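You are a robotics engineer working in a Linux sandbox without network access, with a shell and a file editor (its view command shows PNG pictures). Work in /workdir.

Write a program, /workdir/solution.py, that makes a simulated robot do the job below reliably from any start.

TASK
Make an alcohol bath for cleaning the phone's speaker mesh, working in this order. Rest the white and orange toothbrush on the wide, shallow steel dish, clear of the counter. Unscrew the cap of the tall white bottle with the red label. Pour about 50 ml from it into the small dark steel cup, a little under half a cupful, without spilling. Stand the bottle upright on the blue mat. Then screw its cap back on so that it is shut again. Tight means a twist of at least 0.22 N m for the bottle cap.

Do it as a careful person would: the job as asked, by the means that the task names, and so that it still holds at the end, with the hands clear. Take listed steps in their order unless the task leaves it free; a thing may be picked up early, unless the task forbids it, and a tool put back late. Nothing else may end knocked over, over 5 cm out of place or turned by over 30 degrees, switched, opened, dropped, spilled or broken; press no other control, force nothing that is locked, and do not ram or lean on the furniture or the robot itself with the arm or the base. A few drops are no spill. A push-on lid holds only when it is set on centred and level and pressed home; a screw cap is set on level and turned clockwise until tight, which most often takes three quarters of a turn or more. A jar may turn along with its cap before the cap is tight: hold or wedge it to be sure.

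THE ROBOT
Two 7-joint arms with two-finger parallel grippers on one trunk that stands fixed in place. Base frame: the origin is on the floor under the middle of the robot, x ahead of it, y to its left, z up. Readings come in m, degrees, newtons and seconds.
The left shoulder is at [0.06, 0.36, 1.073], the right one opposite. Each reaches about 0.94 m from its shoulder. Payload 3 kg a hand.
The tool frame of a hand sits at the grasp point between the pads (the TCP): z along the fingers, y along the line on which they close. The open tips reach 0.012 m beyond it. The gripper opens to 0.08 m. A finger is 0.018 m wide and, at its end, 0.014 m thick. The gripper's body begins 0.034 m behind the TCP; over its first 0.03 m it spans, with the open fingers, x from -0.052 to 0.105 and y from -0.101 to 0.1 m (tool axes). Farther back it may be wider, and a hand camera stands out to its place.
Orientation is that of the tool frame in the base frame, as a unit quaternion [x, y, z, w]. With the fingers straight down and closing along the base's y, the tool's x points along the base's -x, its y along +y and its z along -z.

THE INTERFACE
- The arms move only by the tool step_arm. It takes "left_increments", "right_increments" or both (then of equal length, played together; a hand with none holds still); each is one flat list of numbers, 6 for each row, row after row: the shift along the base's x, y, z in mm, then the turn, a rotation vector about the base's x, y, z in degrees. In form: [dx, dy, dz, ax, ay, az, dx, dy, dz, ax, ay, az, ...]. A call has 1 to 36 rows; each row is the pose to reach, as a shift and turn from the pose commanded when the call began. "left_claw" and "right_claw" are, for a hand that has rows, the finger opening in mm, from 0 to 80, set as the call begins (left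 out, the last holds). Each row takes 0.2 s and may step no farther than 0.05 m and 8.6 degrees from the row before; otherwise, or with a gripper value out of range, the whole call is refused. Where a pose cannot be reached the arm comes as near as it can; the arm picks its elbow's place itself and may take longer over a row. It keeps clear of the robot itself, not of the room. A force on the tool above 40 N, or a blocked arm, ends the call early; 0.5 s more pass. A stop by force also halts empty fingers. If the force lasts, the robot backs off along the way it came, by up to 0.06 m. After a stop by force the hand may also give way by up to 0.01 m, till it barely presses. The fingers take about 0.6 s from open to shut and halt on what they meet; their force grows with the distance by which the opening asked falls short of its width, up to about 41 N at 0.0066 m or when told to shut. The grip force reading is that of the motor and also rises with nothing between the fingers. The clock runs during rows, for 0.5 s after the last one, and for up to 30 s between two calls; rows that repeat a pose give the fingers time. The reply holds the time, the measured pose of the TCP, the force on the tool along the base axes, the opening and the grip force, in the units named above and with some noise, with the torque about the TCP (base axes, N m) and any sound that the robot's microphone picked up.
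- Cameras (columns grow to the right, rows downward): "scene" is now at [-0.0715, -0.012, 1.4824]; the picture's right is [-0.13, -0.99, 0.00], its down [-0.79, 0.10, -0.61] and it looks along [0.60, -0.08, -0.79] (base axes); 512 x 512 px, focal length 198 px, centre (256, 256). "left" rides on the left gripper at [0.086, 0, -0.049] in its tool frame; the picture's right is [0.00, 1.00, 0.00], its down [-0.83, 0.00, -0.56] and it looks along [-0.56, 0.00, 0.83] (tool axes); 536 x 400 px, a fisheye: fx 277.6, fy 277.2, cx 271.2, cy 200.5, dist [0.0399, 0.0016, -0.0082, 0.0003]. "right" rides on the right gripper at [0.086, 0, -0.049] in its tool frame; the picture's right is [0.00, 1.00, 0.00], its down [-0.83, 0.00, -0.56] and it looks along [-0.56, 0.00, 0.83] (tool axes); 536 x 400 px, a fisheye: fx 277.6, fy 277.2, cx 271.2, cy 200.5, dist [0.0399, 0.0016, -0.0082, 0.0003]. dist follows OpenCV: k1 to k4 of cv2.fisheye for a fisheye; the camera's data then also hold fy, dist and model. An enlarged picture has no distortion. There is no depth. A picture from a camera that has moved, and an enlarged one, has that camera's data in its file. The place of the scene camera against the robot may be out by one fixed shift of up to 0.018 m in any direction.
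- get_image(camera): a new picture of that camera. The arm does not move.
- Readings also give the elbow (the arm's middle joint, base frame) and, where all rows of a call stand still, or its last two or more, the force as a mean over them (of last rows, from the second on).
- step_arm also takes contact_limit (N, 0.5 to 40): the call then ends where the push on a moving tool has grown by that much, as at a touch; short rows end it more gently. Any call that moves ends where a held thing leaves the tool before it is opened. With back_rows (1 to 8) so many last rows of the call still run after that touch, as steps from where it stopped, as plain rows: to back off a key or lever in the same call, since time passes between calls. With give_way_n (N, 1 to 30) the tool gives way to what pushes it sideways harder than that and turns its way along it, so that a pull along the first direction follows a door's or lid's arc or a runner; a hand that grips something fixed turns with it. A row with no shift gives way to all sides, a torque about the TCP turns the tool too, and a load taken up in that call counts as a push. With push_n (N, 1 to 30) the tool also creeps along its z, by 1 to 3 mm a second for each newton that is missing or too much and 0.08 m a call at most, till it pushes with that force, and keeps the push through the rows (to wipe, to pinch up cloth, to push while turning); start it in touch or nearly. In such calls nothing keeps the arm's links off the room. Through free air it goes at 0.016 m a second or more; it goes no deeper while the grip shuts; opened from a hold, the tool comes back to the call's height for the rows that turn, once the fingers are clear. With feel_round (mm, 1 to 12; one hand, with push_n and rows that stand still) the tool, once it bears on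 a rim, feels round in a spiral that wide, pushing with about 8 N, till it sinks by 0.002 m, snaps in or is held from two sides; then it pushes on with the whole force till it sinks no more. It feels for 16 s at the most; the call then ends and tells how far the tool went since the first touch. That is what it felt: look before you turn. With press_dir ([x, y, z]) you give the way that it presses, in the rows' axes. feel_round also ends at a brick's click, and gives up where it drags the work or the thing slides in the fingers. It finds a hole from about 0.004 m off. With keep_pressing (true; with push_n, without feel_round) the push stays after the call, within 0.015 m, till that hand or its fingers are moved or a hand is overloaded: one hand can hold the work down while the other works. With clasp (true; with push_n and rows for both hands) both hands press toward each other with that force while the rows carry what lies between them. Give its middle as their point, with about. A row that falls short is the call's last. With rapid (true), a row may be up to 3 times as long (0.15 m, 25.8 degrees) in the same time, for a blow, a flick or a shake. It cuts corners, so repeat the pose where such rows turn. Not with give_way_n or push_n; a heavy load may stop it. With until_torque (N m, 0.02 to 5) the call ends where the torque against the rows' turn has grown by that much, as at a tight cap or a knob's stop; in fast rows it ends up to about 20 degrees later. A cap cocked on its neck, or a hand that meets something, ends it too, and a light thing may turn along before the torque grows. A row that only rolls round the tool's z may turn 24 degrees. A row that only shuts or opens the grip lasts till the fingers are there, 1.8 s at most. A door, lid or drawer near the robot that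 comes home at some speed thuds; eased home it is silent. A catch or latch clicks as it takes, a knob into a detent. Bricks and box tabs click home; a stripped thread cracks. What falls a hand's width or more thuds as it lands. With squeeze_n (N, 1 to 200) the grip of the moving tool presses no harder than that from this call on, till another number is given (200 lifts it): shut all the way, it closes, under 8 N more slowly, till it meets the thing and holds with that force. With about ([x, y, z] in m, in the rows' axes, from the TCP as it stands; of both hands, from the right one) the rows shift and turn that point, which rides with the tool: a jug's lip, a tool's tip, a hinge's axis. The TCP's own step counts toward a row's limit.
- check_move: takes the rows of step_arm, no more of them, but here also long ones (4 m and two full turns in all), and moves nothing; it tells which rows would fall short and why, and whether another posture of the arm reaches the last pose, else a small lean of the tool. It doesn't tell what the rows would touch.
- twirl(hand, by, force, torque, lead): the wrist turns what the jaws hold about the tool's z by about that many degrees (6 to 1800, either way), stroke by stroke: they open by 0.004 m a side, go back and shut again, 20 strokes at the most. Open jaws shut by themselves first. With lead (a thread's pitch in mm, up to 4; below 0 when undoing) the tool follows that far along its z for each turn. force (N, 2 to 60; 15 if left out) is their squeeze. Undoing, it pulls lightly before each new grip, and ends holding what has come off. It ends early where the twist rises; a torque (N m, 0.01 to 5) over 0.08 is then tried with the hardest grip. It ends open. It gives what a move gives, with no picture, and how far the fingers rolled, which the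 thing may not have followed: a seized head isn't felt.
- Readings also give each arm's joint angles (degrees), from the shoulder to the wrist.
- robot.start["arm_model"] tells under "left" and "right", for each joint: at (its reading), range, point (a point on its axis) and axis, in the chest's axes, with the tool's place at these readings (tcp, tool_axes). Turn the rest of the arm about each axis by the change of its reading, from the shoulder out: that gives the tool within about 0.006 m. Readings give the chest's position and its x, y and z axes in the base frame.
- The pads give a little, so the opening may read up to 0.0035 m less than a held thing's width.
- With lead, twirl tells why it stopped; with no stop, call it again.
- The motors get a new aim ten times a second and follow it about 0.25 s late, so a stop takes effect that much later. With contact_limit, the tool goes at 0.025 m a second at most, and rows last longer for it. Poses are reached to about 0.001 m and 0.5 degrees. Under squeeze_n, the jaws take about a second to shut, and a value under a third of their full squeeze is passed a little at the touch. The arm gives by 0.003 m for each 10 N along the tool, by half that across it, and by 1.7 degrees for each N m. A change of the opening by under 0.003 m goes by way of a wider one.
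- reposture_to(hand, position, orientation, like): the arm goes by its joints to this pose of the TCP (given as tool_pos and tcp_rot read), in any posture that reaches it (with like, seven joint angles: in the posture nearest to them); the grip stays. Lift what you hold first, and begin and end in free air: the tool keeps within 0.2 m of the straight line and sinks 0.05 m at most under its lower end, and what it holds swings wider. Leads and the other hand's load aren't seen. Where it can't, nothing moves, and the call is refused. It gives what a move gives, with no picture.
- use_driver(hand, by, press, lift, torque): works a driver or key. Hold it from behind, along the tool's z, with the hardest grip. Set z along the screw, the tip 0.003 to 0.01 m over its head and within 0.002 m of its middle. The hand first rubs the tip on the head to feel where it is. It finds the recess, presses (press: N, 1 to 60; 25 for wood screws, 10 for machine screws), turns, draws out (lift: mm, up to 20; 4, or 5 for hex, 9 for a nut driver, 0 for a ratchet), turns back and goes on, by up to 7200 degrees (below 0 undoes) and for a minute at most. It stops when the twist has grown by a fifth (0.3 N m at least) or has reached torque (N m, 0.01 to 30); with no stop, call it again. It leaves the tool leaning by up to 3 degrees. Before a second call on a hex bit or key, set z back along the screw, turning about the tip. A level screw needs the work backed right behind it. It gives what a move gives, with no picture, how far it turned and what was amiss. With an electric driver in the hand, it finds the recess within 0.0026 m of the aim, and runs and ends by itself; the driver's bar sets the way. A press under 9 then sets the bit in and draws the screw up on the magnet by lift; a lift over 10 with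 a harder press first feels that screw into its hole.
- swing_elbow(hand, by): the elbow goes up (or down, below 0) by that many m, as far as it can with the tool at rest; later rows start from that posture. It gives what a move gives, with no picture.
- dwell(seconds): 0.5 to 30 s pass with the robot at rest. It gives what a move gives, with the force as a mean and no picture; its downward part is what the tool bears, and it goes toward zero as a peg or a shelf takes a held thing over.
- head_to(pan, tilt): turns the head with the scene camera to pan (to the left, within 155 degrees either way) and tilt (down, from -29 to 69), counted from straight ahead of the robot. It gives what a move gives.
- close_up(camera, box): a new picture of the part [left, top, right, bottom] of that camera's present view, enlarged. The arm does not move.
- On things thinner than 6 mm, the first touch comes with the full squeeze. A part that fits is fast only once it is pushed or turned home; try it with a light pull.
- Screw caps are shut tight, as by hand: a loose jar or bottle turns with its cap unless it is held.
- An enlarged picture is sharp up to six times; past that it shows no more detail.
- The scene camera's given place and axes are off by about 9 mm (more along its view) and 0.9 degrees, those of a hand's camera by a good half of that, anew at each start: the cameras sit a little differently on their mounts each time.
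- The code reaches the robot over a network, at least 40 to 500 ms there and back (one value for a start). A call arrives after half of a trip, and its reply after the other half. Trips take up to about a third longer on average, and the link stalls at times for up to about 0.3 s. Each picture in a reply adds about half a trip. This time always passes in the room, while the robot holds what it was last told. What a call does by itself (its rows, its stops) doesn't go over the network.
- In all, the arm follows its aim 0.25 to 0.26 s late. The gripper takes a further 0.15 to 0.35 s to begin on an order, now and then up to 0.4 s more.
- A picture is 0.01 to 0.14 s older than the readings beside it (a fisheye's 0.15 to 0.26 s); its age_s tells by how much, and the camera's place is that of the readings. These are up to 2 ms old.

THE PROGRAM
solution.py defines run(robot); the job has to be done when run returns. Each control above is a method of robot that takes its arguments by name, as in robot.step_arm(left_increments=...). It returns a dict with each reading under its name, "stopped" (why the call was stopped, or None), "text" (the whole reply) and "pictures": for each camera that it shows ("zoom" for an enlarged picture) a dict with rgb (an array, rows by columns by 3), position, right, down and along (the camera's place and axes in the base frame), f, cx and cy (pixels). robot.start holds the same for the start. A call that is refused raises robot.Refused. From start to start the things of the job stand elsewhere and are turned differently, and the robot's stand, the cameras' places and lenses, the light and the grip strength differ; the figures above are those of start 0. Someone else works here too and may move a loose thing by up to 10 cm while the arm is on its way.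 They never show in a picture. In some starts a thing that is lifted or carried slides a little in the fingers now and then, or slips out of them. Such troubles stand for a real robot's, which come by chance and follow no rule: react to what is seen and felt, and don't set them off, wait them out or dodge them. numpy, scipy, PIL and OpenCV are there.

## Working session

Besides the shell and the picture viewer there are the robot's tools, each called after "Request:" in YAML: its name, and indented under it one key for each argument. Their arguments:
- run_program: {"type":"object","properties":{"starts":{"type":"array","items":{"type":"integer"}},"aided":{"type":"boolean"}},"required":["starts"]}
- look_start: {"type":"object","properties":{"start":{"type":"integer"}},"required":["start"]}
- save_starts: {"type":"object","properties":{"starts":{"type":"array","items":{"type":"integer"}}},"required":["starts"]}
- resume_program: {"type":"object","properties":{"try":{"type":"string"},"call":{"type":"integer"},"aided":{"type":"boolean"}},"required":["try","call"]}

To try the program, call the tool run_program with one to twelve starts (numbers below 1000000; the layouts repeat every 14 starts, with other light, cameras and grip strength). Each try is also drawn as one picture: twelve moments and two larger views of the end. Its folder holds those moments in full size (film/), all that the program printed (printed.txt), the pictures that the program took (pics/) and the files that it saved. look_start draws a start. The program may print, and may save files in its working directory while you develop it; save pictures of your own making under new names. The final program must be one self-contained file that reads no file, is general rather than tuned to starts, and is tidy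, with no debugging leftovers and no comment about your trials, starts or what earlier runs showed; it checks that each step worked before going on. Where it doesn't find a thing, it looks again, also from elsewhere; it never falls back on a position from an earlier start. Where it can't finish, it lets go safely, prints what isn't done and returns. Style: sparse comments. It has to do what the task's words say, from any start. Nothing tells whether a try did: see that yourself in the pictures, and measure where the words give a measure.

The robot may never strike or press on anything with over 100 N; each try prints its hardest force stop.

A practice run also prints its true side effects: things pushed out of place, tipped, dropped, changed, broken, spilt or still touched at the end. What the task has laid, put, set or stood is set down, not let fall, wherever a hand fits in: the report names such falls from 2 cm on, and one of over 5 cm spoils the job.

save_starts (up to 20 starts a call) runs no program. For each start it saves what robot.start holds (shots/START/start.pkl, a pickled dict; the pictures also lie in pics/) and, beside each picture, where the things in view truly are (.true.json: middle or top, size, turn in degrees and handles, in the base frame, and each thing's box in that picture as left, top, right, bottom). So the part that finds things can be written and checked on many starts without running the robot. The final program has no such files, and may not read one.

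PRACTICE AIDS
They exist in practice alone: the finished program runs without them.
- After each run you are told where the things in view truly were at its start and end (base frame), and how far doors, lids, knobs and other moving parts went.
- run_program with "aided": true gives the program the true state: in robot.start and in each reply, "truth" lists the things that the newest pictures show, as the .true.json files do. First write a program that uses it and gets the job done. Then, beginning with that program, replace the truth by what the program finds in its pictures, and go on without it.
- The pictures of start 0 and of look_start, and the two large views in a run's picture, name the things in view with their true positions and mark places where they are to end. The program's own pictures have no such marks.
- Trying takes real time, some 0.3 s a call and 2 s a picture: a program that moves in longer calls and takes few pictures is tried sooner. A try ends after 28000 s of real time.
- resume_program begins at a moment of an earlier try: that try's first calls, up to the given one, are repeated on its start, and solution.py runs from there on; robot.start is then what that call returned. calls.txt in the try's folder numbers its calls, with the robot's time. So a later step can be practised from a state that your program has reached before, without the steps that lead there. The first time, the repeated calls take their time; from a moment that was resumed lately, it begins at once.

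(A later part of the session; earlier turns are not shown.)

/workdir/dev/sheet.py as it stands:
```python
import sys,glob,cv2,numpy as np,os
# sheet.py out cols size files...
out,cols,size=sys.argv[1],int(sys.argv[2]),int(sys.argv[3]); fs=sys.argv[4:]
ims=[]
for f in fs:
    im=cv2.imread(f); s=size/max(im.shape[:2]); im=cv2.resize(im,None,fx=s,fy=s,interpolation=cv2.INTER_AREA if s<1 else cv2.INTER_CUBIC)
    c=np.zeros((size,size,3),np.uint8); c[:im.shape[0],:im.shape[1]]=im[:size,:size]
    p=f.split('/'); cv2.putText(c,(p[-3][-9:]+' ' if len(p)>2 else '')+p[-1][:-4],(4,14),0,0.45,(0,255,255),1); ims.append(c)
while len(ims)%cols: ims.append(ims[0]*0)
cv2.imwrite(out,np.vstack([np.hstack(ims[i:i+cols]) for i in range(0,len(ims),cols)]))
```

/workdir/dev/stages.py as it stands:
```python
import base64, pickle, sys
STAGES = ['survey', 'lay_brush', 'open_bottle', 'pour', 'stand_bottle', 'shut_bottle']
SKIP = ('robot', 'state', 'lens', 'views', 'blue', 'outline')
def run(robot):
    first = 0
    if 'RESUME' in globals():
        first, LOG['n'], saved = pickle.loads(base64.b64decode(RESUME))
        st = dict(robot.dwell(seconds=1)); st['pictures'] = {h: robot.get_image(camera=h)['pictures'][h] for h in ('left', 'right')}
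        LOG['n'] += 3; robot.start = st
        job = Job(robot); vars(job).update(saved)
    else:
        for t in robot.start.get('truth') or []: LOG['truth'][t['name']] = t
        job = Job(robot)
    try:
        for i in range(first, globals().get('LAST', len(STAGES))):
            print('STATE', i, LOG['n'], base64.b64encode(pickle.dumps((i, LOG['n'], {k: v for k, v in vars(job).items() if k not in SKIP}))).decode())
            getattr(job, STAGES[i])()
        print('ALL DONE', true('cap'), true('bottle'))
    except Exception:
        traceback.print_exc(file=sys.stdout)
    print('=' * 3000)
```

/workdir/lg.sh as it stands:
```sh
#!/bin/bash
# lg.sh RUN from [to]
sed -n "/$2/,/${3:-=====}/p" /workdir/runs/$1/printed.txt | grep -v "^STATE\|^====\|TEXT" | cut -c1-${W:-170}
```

```bash
cd /workdir && grep calibrate runs/012_start0/printed.txt; ./lg.sh 012_start0 '>> pour' | grep -v "dwell\|read_cup\|cup_volume\|find_rings\|>> roll\|<< roll" | awk '!/find_ring/ || !seen[$3 $4]++' | cut -c1-160; grep TEXT runs/012_start0/printed.txt | tail -1
```

```text
   [22] calibrate ([-0.005  -0.0005  0.0085 -0.0005  0.0045 -0.    ],0.7996)
   [22] calibrate ([-0.0061 -0.0003 -0.0056  0.0098 -0.0077 -0.0076],0.7998)
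>> pour ()
96 214s step_arm l [0.5498, -0.1511, 1.0814] q [18, 36, 41, 74, -23, 78, -152] F [-0.5, 0.0, 0.3] w 0.0315 
>> watch_cup ()
97 219s step_arm l [0.5368, -0.1484, 1.1593] q [16, 14, 31, 98, 11, 47, -40] F [-0.8, -0.1, 0.2] w 0.0315 
  SPOT cup True [ 0.572  -0.3415  0.7997] true ([0.573, -0.346, 0.826], 0, -151.0) ERR [-1.   4.5]
   [99] find_ring ([ 0.5731 -0.3455  0.8517],0.9167)
<< watch_cup None
100 223s step_arm r [0.5485, -0.1535, 0.9371] q [10, 12, 2, 151, 146, 75, 10] F [-0.4, 1.3, -2.7] w 0.0704 
101 229s step_arm r [0.6618, -0.4545, 0.9361] q [-9, 27, -17, 127, 116, 85, 27] F [-0.6, -0.5, -2.0] w 0.0704 
102 234s step_arm r [0.6619, -0.4557, 0.938] q [-4, 28, -22, 127, 118, 86, -42] F [-0.4, 0.2, -2.5] w 0.0704 
>> watch_cup ()
103 236s step_arm l [0.5349, -0.148, 1.1616] q [16, 13, 31, 98, 12, 48, -40] F [0.2, 0.5, -0.1] w 0.0315 
  SPOT cup True [ 0.5726 -0.343   0.7997] true ([0.573, -0.346, 0.826], 0, -151.0) ERR [-0.4  3. ]
   [105] find_ring ([ 0.573  -0.3454  0.8517],0.9917)
<< watch_cup None
   [106] find_ring ([ 0.5729 -0.3454  0.8517],1.0000)
>> find_mouth (<<run_path>.View object at 0x7feb69dde0d0>)
   [106] find_ring ([ 0.6383 -0.3693  0.9669],0.0000)
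<< find_mouth False
107 240s step_arm r [0.6421, -0.4312, 0.9206] q [-3, 28, -22, 131, 119, 88, -51] F [-0.4, 0.2, -2.1] w 0.0704 
>> find_mouth (<<run_path>.View object at 0x7feb69ddf6d0>)
   [108] find_ring ([ 0.5747 -0.3457  0.9476],1.0000)
<< find_mouth True
MOUTH [0.1121 0.     0.0036] ([0.633, -0.416, 0.925], 76, -4.0)
109 243s step_arm r [0.6425, -0.4347, 0.9226] q [-3, 28, -22, 131, 119, 88, -56] F [-0.1, 0.2, -2.2] w 0.0704 
WEIGHT 2.4062
119 491s step_arm r [0.6425, -0.4348, 0.9221] q [-2, 28, -22, 131, 119, 88, -60] F [0.2, 1.0, -1.6] w 0.0704 
VOL 85 494.1 0.0
122 496s step_arm r [0.6415, -0.4348, 0.9223] q [-2, 28, -22, 131, 119, 88, -61] F [-0.3, 0.4, -2.2] w 0.0704 
VOL 86 498.4 0.0
125 500s step_arm r [0.6418, -0.4342, 0.9221] q [-2, 28, -22, 131, 119, 88, -62] F [0.2, -0.3, -2.3] w 0.0704 
VOL 87 501.8 0.0
VOL 87 506.0 0.0
130 508s step_arm r [0.6417, -0.4342, 0.9225] q [-2, 27, -22, 131, 119, 88, -63] F [-0.1, -0.3, -2.6] w 0.0704 
VOL 88 507.6 0.0
VOL 88 507.6 0.0
VOL 88 510.4 11.5
VOL 88 513.7 17.4
VOL 88 519.0 34.7
VOL 88 528.3 30.5
141 530s step_arm r [0.6418, -0.4343, 0.9221] q [-2, 28, -22, 131, 119, 88, -64] F [-1.2, -0.1, -2.6] w 0.0704 
VOL 89 529.8 31.1
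VOL 89 529.8 31.1
VOL 89 532.6 34.1
VOL 89 535.9 37.2
VOL 89 541.2 40.9
VOL 89 550.5 42.1
152 552s step_arm r [0.6418, -0.4344, 0.9218] q [-2, 28, -23, 131, 119, 88, -64] F [-0.6, -0.2, -2.3] w 0.0704 
VOL 89.5 552.1 43.3
VOL 89.5 554.4 49.6
VOL 89.5 557.7 55.2
VOL 89.5 563.0 59.0
VOL 89.5 572.3 59.0
162 574s step_arm r [0.6421, -0.4343, 0.923] q [-3, 27, -22, 131, 119, 88, -59] F [-0.3, 1.1, -2.5] w 0.0704 
VOL 59.04157013420545
WEIGHT 1.9912
173 831s step_arm r [0.6609, -0.4569, 0.936] q [-9, 27, -17, 127, 116, 85, 27] F [0.1, -0.4, -1.3] w 0.0704 
<< pour None
>> stand_bottle ()
>> mat_spot ()
>> park ()
174 835s step_arm l [0.5453, 0.222, 1.1247] q [2, -3, 16, 113, -6, 81, -31] F [-0.1, -0.2, 0.6] w 0.0315 
<< park None
  SPOT mat True [0.629  0.137  0.7997] true ([0.628, 0.137, 0.802], 0, -90.0) ERR [ 1. -0.]
<< mat_spot [0.6275 0.1355 0.8017]
176 840s step_arm r [0.6359, -0.2366, 0.9361] q [4, 19, -3, 139, 139, 73, 15] F [-0.1, -0.8, -0.4] w 0.0704 
>> carry ([0.6275 0.1355 0.8017],45,0.0300)
177 846s step_arm r [0.6265, 0.1329, 0.9079] q [-1, 52, 44, 106, 164, 51, -24] F [0.3, 0.3, -1.7] w 0.0704 
178 854s step_arm r [0.6238, 0.1336, 0.877] q [0, 55, 42, 105, 162, 54, -24] F [0.3, -0.9, 0.1] w 0.0704 stopped in row 34 (right hand): the force on the tool c
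<< carry None
>> regrip ()
179 856s step_arm r [0.6238, 0.1337, 0.877] q [0, 55, 42, 105, 162, 54, -24] F [-0.3, 0.1, -0.4] w 0.0799 
180 857s step_arm r [0.6238, 0.1337, 0.8771] q [0, 55, 42, 105, 162, 53, -24] F [-0.3, 0.7, 0.6] w 0.0799 
>> close_on_bottle ()
181 859s step_arm r [0.6241, 0.1338, 0.8773] q [0, 55, 43, 105, 162, 52, -24] F [-0.3, -0.5, 0.0] w 0.0705 
<< close_on_bottle True
<< regrip None
<< stand_bottle None
>> shut_bottle ()
182 861s step_arm l [0.6257, 0.1364, 1.0817] q [7, 18, 19, 93, -11, 82, -22] F [-0.1, 0.5, 0.2] w 0.0315 
>> find_top (0.1860,0.0123,rise)
183 864s step_arm l [0.6261, 0.1362, 1.043] q [6, 12, 17, 108, -4, 61, -6] F [-0.3, -0.4, -0.8] w 0.0315 
   [184] find_ring ([0.6271 0.1355 0.9877],1.0000)
185 870s step_arm l [0.626, 0.1359, 1.0426] q [-7, 14, 31, 107, -8, 61, -161] F [-0.1, -0.7, -0.1] w 0.0315 
186 872s step_arm l [0.6259, 0.1353, 1.0422] q [-9, 14, 33, 107, -9, 61, -182] F [-0.7, 0.2, 0.4] w 0.0315 
   [187] find_ring ([0.6251 0.1364 0.9875],1.0000)
<< find_top [0.6261 0.1359 0.9876]
188 877s step_arm l [0.6261, 0.1368, 1.0115] q [-1, 15, 24, 110, -7, 57, -94] F [0.1, 0.2, -0.4] w 0.0315 
189 878s step_arm l [0.6258, 0.1359, 1.0115] q [0, 15, 24, 110, -7, 57, -94] F [0.1, -0.1, 0.5] w 0.0315 
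190 882s step_arm l [0.6269, 0.1347, 1.0025] q [0, 16, 24, 110, -8, 56, -93] F [0.5, -0.9, 0.7] w 0.0315 stopped in row 13 (left hand): the force on the tool ch
191 945s twirl l [0.6262, 0.1355, 0.9996] q [6, 16, 16, 110, -4, 57, -48] F [0.2, -0.1, -0.3] w 0.0491 the twist at the wrist rose to the torque asked for
192 947s step_arm l [0.6262, 0.1355, 0.9996] q [6, 16, 16, 110, -4, 57, -48] F [0.0, 0.0, -0.4] w 0.055 
193 950s step_arm l [0.6269, 0.1344, 1.0596] q [6, 12, 17, 105, -3, 64, -49] F [-0.5, 0.5, 0.1] w 0.055 
>> find_top (0.1890,0.0164,fall)
194 952s step_arm l [0.6256, 0.1373, 1.0455] q [9, 12, 13, 108, -3, 61, -6] F [-0.4, 0.0, 0.3] w 0.055 
   [195] find_ring ([0.6262 0.1361 0.9917],0.9583)
196 959s step_arm l [0.6257, 0.1354, 1.0456] q [-3, 13, 27, 107, -6, 62, -163] F [0.9, 0.0, -0.4] w 0.055 
197 961s step_arm l [0.6261, 0.1359, 1.0455] q [-5, 13, 29, 107, -7, 61, -183] F [0.3, -0.7, -0.5] w 0.055 
   [198] find_ring ([0.6258 0.1363 0.991 ],1.0000)
<< find_top [0.626  0.1362 0.9914]
>> back_out (0.0700)
199 963s step_arm r [0.6242, 0.1338, 0.8772] q [0, 55, 42, 105, 163, 52, -24] F [0.2, 0.2, 0.5] w 0.08 
200 965s step_arm r [0.5748, 0.085, 0.9716] q [-35, 76, 76, 121, 164, 42, -62] F [-0.6, 0.6, -0.2] w 0.08 
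Traceback (most recent call last):
  File "solution.py", line 1157, in run
    getattr(job, STAGES[i])()
    ~~~~~~~~~~~~~~~~~~~~~~~^^
  File "solution.py", line 1117, in g
    print(f'>> {name}', short(a)); r = f(self, *a, **k); print(f'<< {name}', short(r)); return r
                                       ~^^^^^^^^^^^^^^^
  File "solution.py", line 1072, in shut_bottle
    self.back_out(0.07)
    ~~~~~~~~~~~~~^^^^^^
  File "solution.py", line 1117, in g
    print(f'>> {name}', short(a)); r = f(self, *a, **k); print(f'<< {name}', short(r)); return r
                                       ~^^^^^^^^^^^^^^^
  File "solution.py", line 897, in back_out
    self.go('right', (p, r), (at_height(p, self.level + 0.27), r), step=0.025)
    ~~~~~~~^^^^^^^^^^^^^^^^^^^^^^^^^^^^^^^^^^^^^^^^^^^^^^^^^^^^^^^^^^^^^^^^^^^
  File "solution.py", line 589, in go
    raise Trouble(f'the {hand} arm did not arrive ({stopped})')
<run_path>.Trouble: the right arm did not arrive (fell short by 98 mm and 0 degrees)
   TEXT .07] | right_moment: [-0.03, 0.0, 0.01] | right_gripper_width: 0.0705 | right_finger_force: 40.7 | right_joint angles: [0.2, 54.7, 42.5, 104.9, 162.5, 52.5, -23.8] | right_elbow: [0.3525, -0.3064, 1.2074] | chest position: [-0.0001, -0.0, 1.073] | chest axes: [[1.0, 0.0, 0.0], [0.0, 1.0, 0.0], [0.0, 0.0, 1.0]] | head pan, tilt: [-7.4, 52.5] | fingers rolled: 720.0 | strokes: 7 | stopped: the twist at the wrist rose to the torque asked for
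```

```bash
cd /workdir && ls runs/012_start0/pics/*_zoom.png | wc -l; python3 dev/sheet.py v/a.png 5 330 $(ls runs/012_start0/pics/*_zoom.png | sed -n '7p;13,26p')
```

```text
35
```

View /workdir/v/a.png

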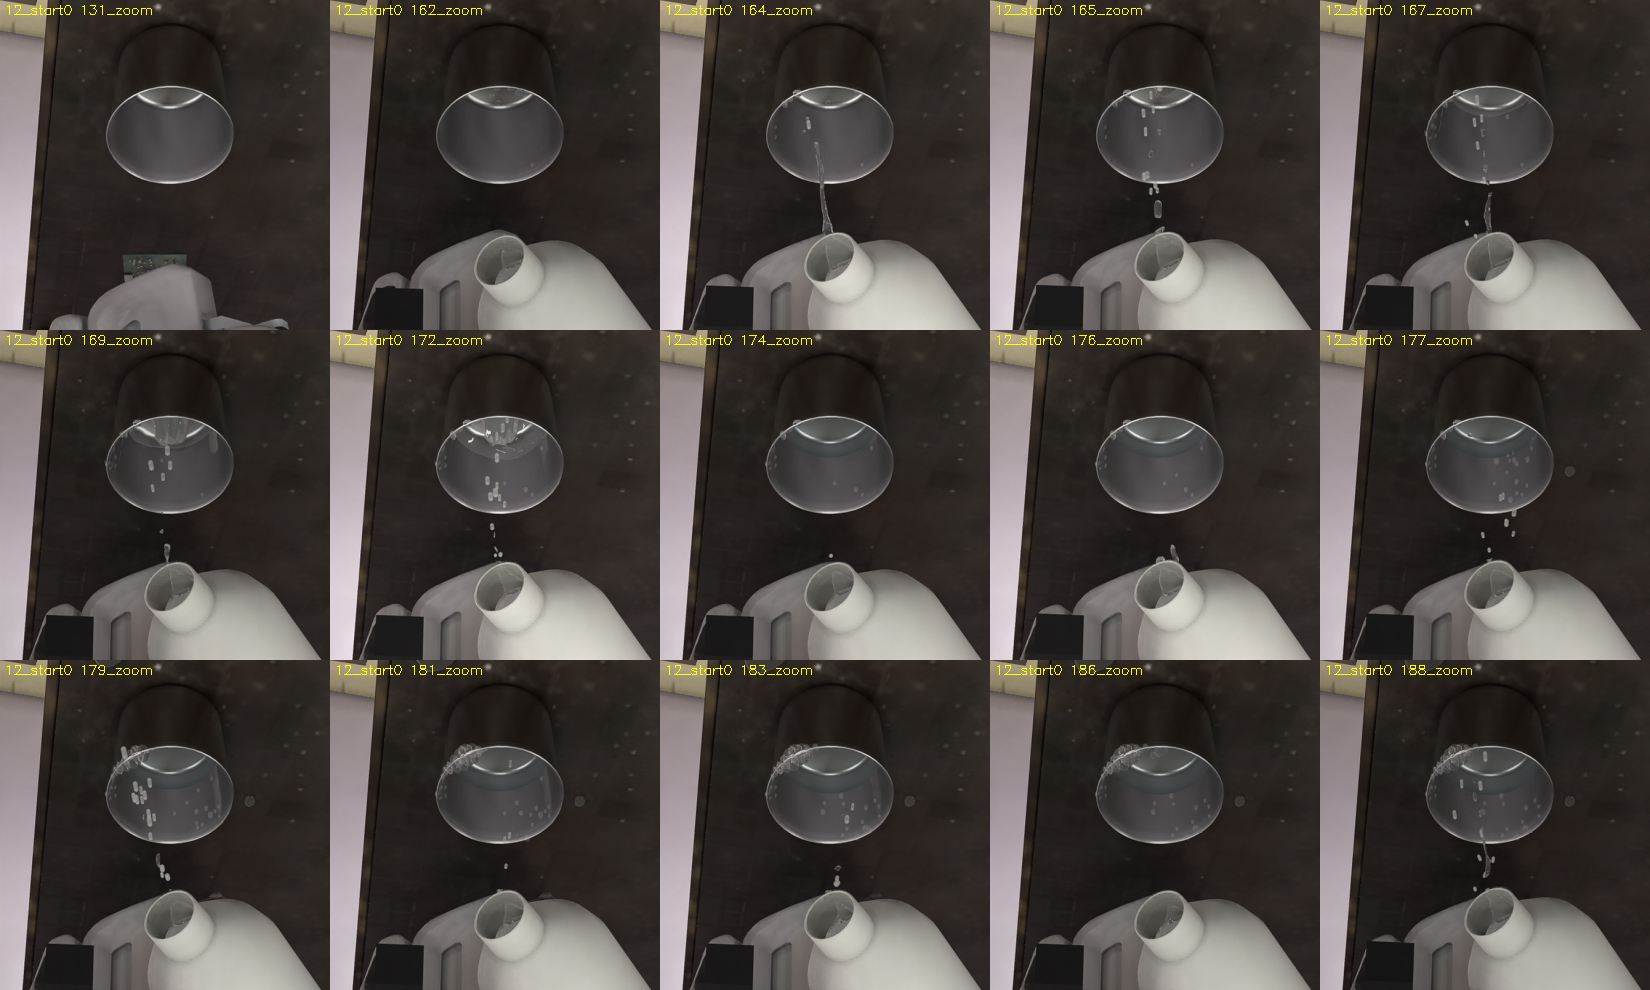

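```bash
cd /workdir && ls && ls dev && cat mk.sh res.sh lg.sh && wc -l dev/*.py && cat dev/p1_geom.py dev/p2_view.py
```

```text
dev
lg.sh
mk.sh
pics
res.sh
runs
shots
show_truth.py
solution.py
start0
v
base0.py
exp1.py
exp2.py
exp3.py
exp4.py
kin.py
log.py
p1_geom.py
p2_view.py
p3_find.py
p4_fit.py
p5_rig.py
p6_job.py
run1.py
run2.py
search1.py
sheet.py
stages.py
t1.py
t10.py
t2.py
t3.py
t4.py
t5.py
t6.py
t7.py
t8.py
t9.py
tools.py
x_dose.py
#!/bin/bash
cd /workdir; cat dev/p[0-9]_*.py "$@" > solution.py; python3 -c "import ast;ast.parse(open('solution.py').read())"; wc -l solution.py
#!/bin/bash
# res.sh RUN STAGE extra files...
cd /workdir; L=$(grep "^STATE $2 " runs/$1/printed.txt); echo "RESUME = '$(echo $L | cut -d' ' -f4)'" > dev/resume.py; echo "call $(echo $L | cut -d' ' -f3)"; shift; shift
./mk.sh dev/log.py "$@" dev/resume.py dev/stages.py
#!/bin/bash
# lg.sh RUN from [to]
sed -n "/$2/,/${3:-=====}/p" /workdir/runs/$1/printed.txt | grep -v "^STATE\|^====\|TEXT" | cut -c1-${W:-170}
   83 dev/base0.py
   20 dev/exp1.py
   25 dev/exp2.py
   36 dev/exp3.py
   16 dev/exp4.py
   34 dev/kin.py
   46 dev/log.py
   76 dev/p1_geom.py
  166 dev/p2_view.py
  152 dev/p3_find.py
  118 dev/p4_fit.py
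  134 dev/p5_rig.py
  429 dev/p6_job.py
    8 dev/run1.py
   27 dev/run2.py
   19 dev/search1.py
   10 dev/sheet.py
   21 dev/stages.py
   12 dev/t1.py
   21 dev/t10.py
   23 dev/t2.py
   19 dev/t3.py
   12 dev/t4.py
   10 dev/t5.py
    8 dev/t6.py
    9 dev/t7.py
    9 dev/t8.py
   17 dev/t9.py
   14 dev/tools.py
   19 dev/x_dose.py
 1593 total
"""Alcohol bath: brush into the dish, bottle opened, 50 ml poured, bottle stood on the mat and shut.

The right hand holds the bottle from the side. The left hand moves the brush, works the cap
and watches the pour. All places come from the hand cameras, which are calibrated first.
"""
import cv2
import numpy as np
from scipy import ndimage
from scipy.optimize import least_squares
from scipy.spatial import ConvexHull
from scipy.spatial.transform import Rotation

UP = np.array([0.0, 0.0, 1.0])
CAMERA = np.array([0.086, 0.0, -0.049])     # hand camera in the tool frame
SIGHT = np.array([-0.56, 0.0, 0.83])

# Sizes of the things, in m.
BOTTLE_R, BOTTLE_H, MOUTH_R = 0.0362, 0.186, 0.01235
CAP_R, CAP_TOP = 0.0164, 0.189
CUP_R, CUP_H = 0.0313, 0.052
CUP_FLOOR, CUP_FLOOR_R, CUP_TAPER = 0.002, 0.0269, 0.065
DISH_R, DISH_H = 0.074, 0.042
BRUSH_PATCH, MAT_H = 0.066, 0.004           # from the brush's waist to its orange tail


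class Trouble(Exception):
    """A step failed and could not be put right."""


def unit(v):
    return np.asarray(v, float) / np.linalg.norm(v, axis=-1, keepdims=True)


def turn(axis, degrees):
    return Rotation.from_rotvec(unit(axis) * np.radians(degrees)).as_matrix()


def rotvec(matrix):
    return Rotation.from_matrix(matrix).as_rotvec(degrees=True)


def heading(degrees):
    return np.array([np.cos(np.radians(degrees)), np.sin(np.radians(degrees)), 0.0])


def bearing(v):
    return float(np.degrees(np.arctan2(v[1], v[0])))


def at_height(p, z):
    return np.array([p[0], p[1], z], float)


def flat_distance(a, b):
    return float(np.hypot(a[0] - b[0], a[1] - b[1]))


def fingers_down(yaw, lean=0.0):
    """Camera on the side opposite to `yaw`; a positive lean lifts the camera."""
    return turn(UP, yaw) @ turn([0, 1, 0], lean) @ np.diag([-1.0, 1.0, -1.0])


def wrist_yaw(rotation):
    """The yaw of `fingers_down`, counted the way that the wrist has room to turn."""
    return (bearing(rotation[:, 1]) + 150) % 360 - 240


def fingers_level(yaw, roll=0.0):
    """Fingers level toward `yaw`, camera on top; a positive roll tips a held bottle to their right."""
    return turn(heading(yaw), roll) @ fingers_down(yaw + 180, 90)


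def viewpoint(target, rotation, distance):
    return np.asarray(target) - rotation @ (CAMERA + distance * SIGHT), rotation


class View:
    """A picture with its camera; `mount` is the camera's error (shift, rotation vector) in its own axes."""

    def __init__(self, picture, mount=np.zeros(6)):
        self.data = picture
        self.rgb = picture['rgb'].astype(np.float32)
        self.f = np.array([picture['f'], picture.get('fy', picture['f'])])
        self.centre = np.array([picture['cx'], picture['cy']]) - 0.5
        self.dist = picture['dist'] if picture.get('model') == 'fisheye' else None
        self.remount(mount)

    def remount(self, mount):
        u, _, vt = np.linalg.svd(np.column_stack([self.data[k] for k in ('right', 'down', 'along')]))
        self.eye = self.data['position'] + u @ vt @ mount[:3]
        self.axes = u @ vt @ Rotation.from_rotvec(mount[3:]).as_matrix()

    def _warp(self, t):
        k = self.dist
        return t * (1 + t**2 * (k[0] + t**2 * (k[1] + t**2 * (k[2] + t**2 * k[3]))))

    def project(self, points):
        c = (np.asarray(points, float) - self.eye) @ self.axes
        if self.dist is None:
            scale = 1 / np.maximum(c[..., 2], 1e-6)
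        else:
            r = np.hypot(c[..., 0], c[..., 1]) + 1e-12
            scale = self._warp(np.minimum(np.arctan2(r, c[..., 2]), 1.5)) / r
        return c[..., :2] * scale[..., None] * self.f + self.centre

    def rays(self, pixels):
        n = (np.asarray(pixels, float) - self.centre) / self.f
        if self.dist is not None:
            d = np.linalg.norm(n, axis=-1, keepdims=True) + 1e-12
            t = d
            for _ in range(6):
                t = t * d / self._warp(t)
            n = n * np.tan(t) / d
        return unit(np.concatenate([n, np.ones_like(n[..., :1])], -1)) @ self.axes.T

    def covers(self, pixels, fingers=True):
        """False outside the picture and where the hand's own fingers may be."""
        h, w = self.rgb.shape[:2]
        x, y = pixels[..., 0], pixels[..., 1]
        inside = (x > 1) & (x < w - 2) & (y > 1) & (y < h - 2)
        if self.dist is not None:
            inside &= (y < 255) | ((y < 345) & (abs(x - self.centre[0]) < 75)) | (not fingers)
            inside &= np.linalg.norm((pixels - self.centre) / self.f, axis=-1) < 1.03
        return inside

    def sample(self, pixels, image=None):
        image = self.rgb if image is None else image
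        p = np.clip(pixels, -10, 2000).astype(np.float32).reshape(-1, pixels.shape[-2], 2)
        out = cv2.remap(image, p[..., 0], p[..., 1], cv2.INTER_LINEAR, borderMode=cv2.BORDER_REPLICATE)
        return out.reshape(pixels.shape[:-1] + image.shape[2:])

    def plan(self, grid, z, fingers=True):
        """The picture laid flat on the level z, and where that is valid."""
        pixels = self.project(grid.points(z))
        return self.sample(pixels), self.covers(pixels, fingers)


class Grid:
    """A level raster: rows along x, columns along y."""

    def __init__(self, low, high, step):
        self.low, self.step = np.array(low[:2], float), step
        self.shape = tuple(np.ceil((np.array(high[:2]) - self.low) / step).astype(int))

    @classmethod
    def around(cls, point, reach, step):
        return cls(np.array(point[:2]) - reach, np.array(point[:2]) + reach, step)

    def place(self, cells, z):
        xy = self.low + np.asarray(cells, float) * self.step
        return np.concatenate([xy, np.full_like(xy[..., :1], z)], -1)

    def points(self, z):
        return self.place(np.moveaxis(np.indices(self.shape), 0, -1), z)

    def peaks(self, score, z, count, apart):
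        score, found = score.copy(), []
        for _ in range(count):
            cell = np.unravel_index(np.argmax(score), score.shape)
            found.append((self.place(cell, z), float(score[cell])))
            cv2.circle(score, (int(cell[1]), int(cell[0])), int(apart / self.step), -1e3, -1)
        return found


def blur(image, sigma):
    return cv2.GaussianBlur(image, (0, 0), sigma)


def texture(view, grid, z, sigma):
    image, valid = view.plan(grid, z)
    grey = np.sqrt(image.mean(2) + 4)
    return blur(grey, 0.8) - blur(grey, sigma), valid


def counter_level(views, middle):
    """The level at which the views agree best."""
    grid = Grid.around(middle, 0.25, 0.004)

    def agreement(z):
        maps = [texture(v, grid, z, 4) for v in views]
        maps = [np.clip(t, -1, 1) * valid for t, valid in maps]
        return sum((a * b).sum() for i, a in enumerate(maps) for b in maps[:i])
    return max(np.arange(0.70, 0.90, 0.008), key=agreement)


def calibrate(views, middle, level):
    """The camera's mount error and the counter's level, from patches seen in several views."""
    grid, half, search = Grid.around(middle, 0.33, 0.00125), 10, 14
    mount = np.zeros(6)
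    for _ in range(2):
        maps = [texture(v, grid, level, 5) for v in views]
        usable = [ndimage.minimum_filter(valid, 2 * half + 9, mode='constant') for _, valid in maps]
        mask = usable[0].astype(np.uint8)
        edge = half + search + 1
        mask[:edge], mask[-edge:], mask[:, :edge], mask[:, -edge:] = 0, 0, 0, 0
        corners = cv2.goodFeaturesToTrack(maps[0][0], 400, 0.004, 9, mask=mask, blockSize=9)
        tracks = []
        for c, r in corners.reshape(-1, 2).astype(int):
            patch = maps[0][0][r - half:r + half + 1, c - half:c + half + 1]
            track = np.full((len(views), 2), np.nan)
            track[0] = r, c
            for i in range(1, len(views)):
                window = maps[i][0][r - edge + 1:r + edge, c - edge + 1:c + edge]
                match = cv2.matchTemplate(window, patch, cv2.TM_CCOEFF_NORMED)
                a, b = np.unravel_index(np.argmax(match), match.shape)
                if usable[i][r, c] and match[a, b] > 0.8 and 0 < min(a, b) and max(a, b) < 2 * search:
                    track[i] = (r + a - search + crest(*match[a - 1:a + 2, b]),
                                c + b - search + crest(*match[a, b - 1:b + 2]))
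            if np.isfinite(track[:, 0]).sum() >= 3:
                tracks.append(track)
        if len(tracks) < 25:
            return None
        tracks = np.array(tracks)
        seen = np.isfinite(tracks[..., 0])
        cells = np.where(seen[..., None], tracks, tracks[:, :1])
        pixels = [v.project(grid.place(cells[:, i], level)) for i, v in enumerate(views)]

        def meet(m):
            for v in views:
                v.remount(m)
            rays = np.stack([v.rays(p) for v, p in zip(views, pixels)], 1)
            across = (np.eye(3) - rays[..., None] * rays[..., None, :]) * seen[..., None, None]
            eyes = np.array([v.eye for v in views])
            points = np.linalg.solve(across.sum(1), np.einsum('nvij,vj->ni', across, eyes)[..., None])[..., 0]
            return points, np.einsum('nvij,nvj->nvi', across, points[:, None] - eyes)

        def misses(m):
            return np.r_[meet(m)[1][seen].ravel() * 1000, m[:3] * 20, m[3:] * 10]
        mount = least_squares(misses, mount, loss='cauchy', f_scale=0.25, x_scale=0.005).x
        points, miss = meet(mount)
        good = np.linalg.norm(miss, axis=2).max(1) < 0.0009
        if good.sum() < max(20, 0.3 * len(good)):
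            return None
        level = float(np.percentile(points[good, 2], 20))
    return mount, level


def crest(a, b, c):
    """Offset of the top of the parabola through three neighbours."""
    return np.clip(0.5 * (a - c) / np.minimum(a - 2 * b + c, -1e-9), -1, 1)
```

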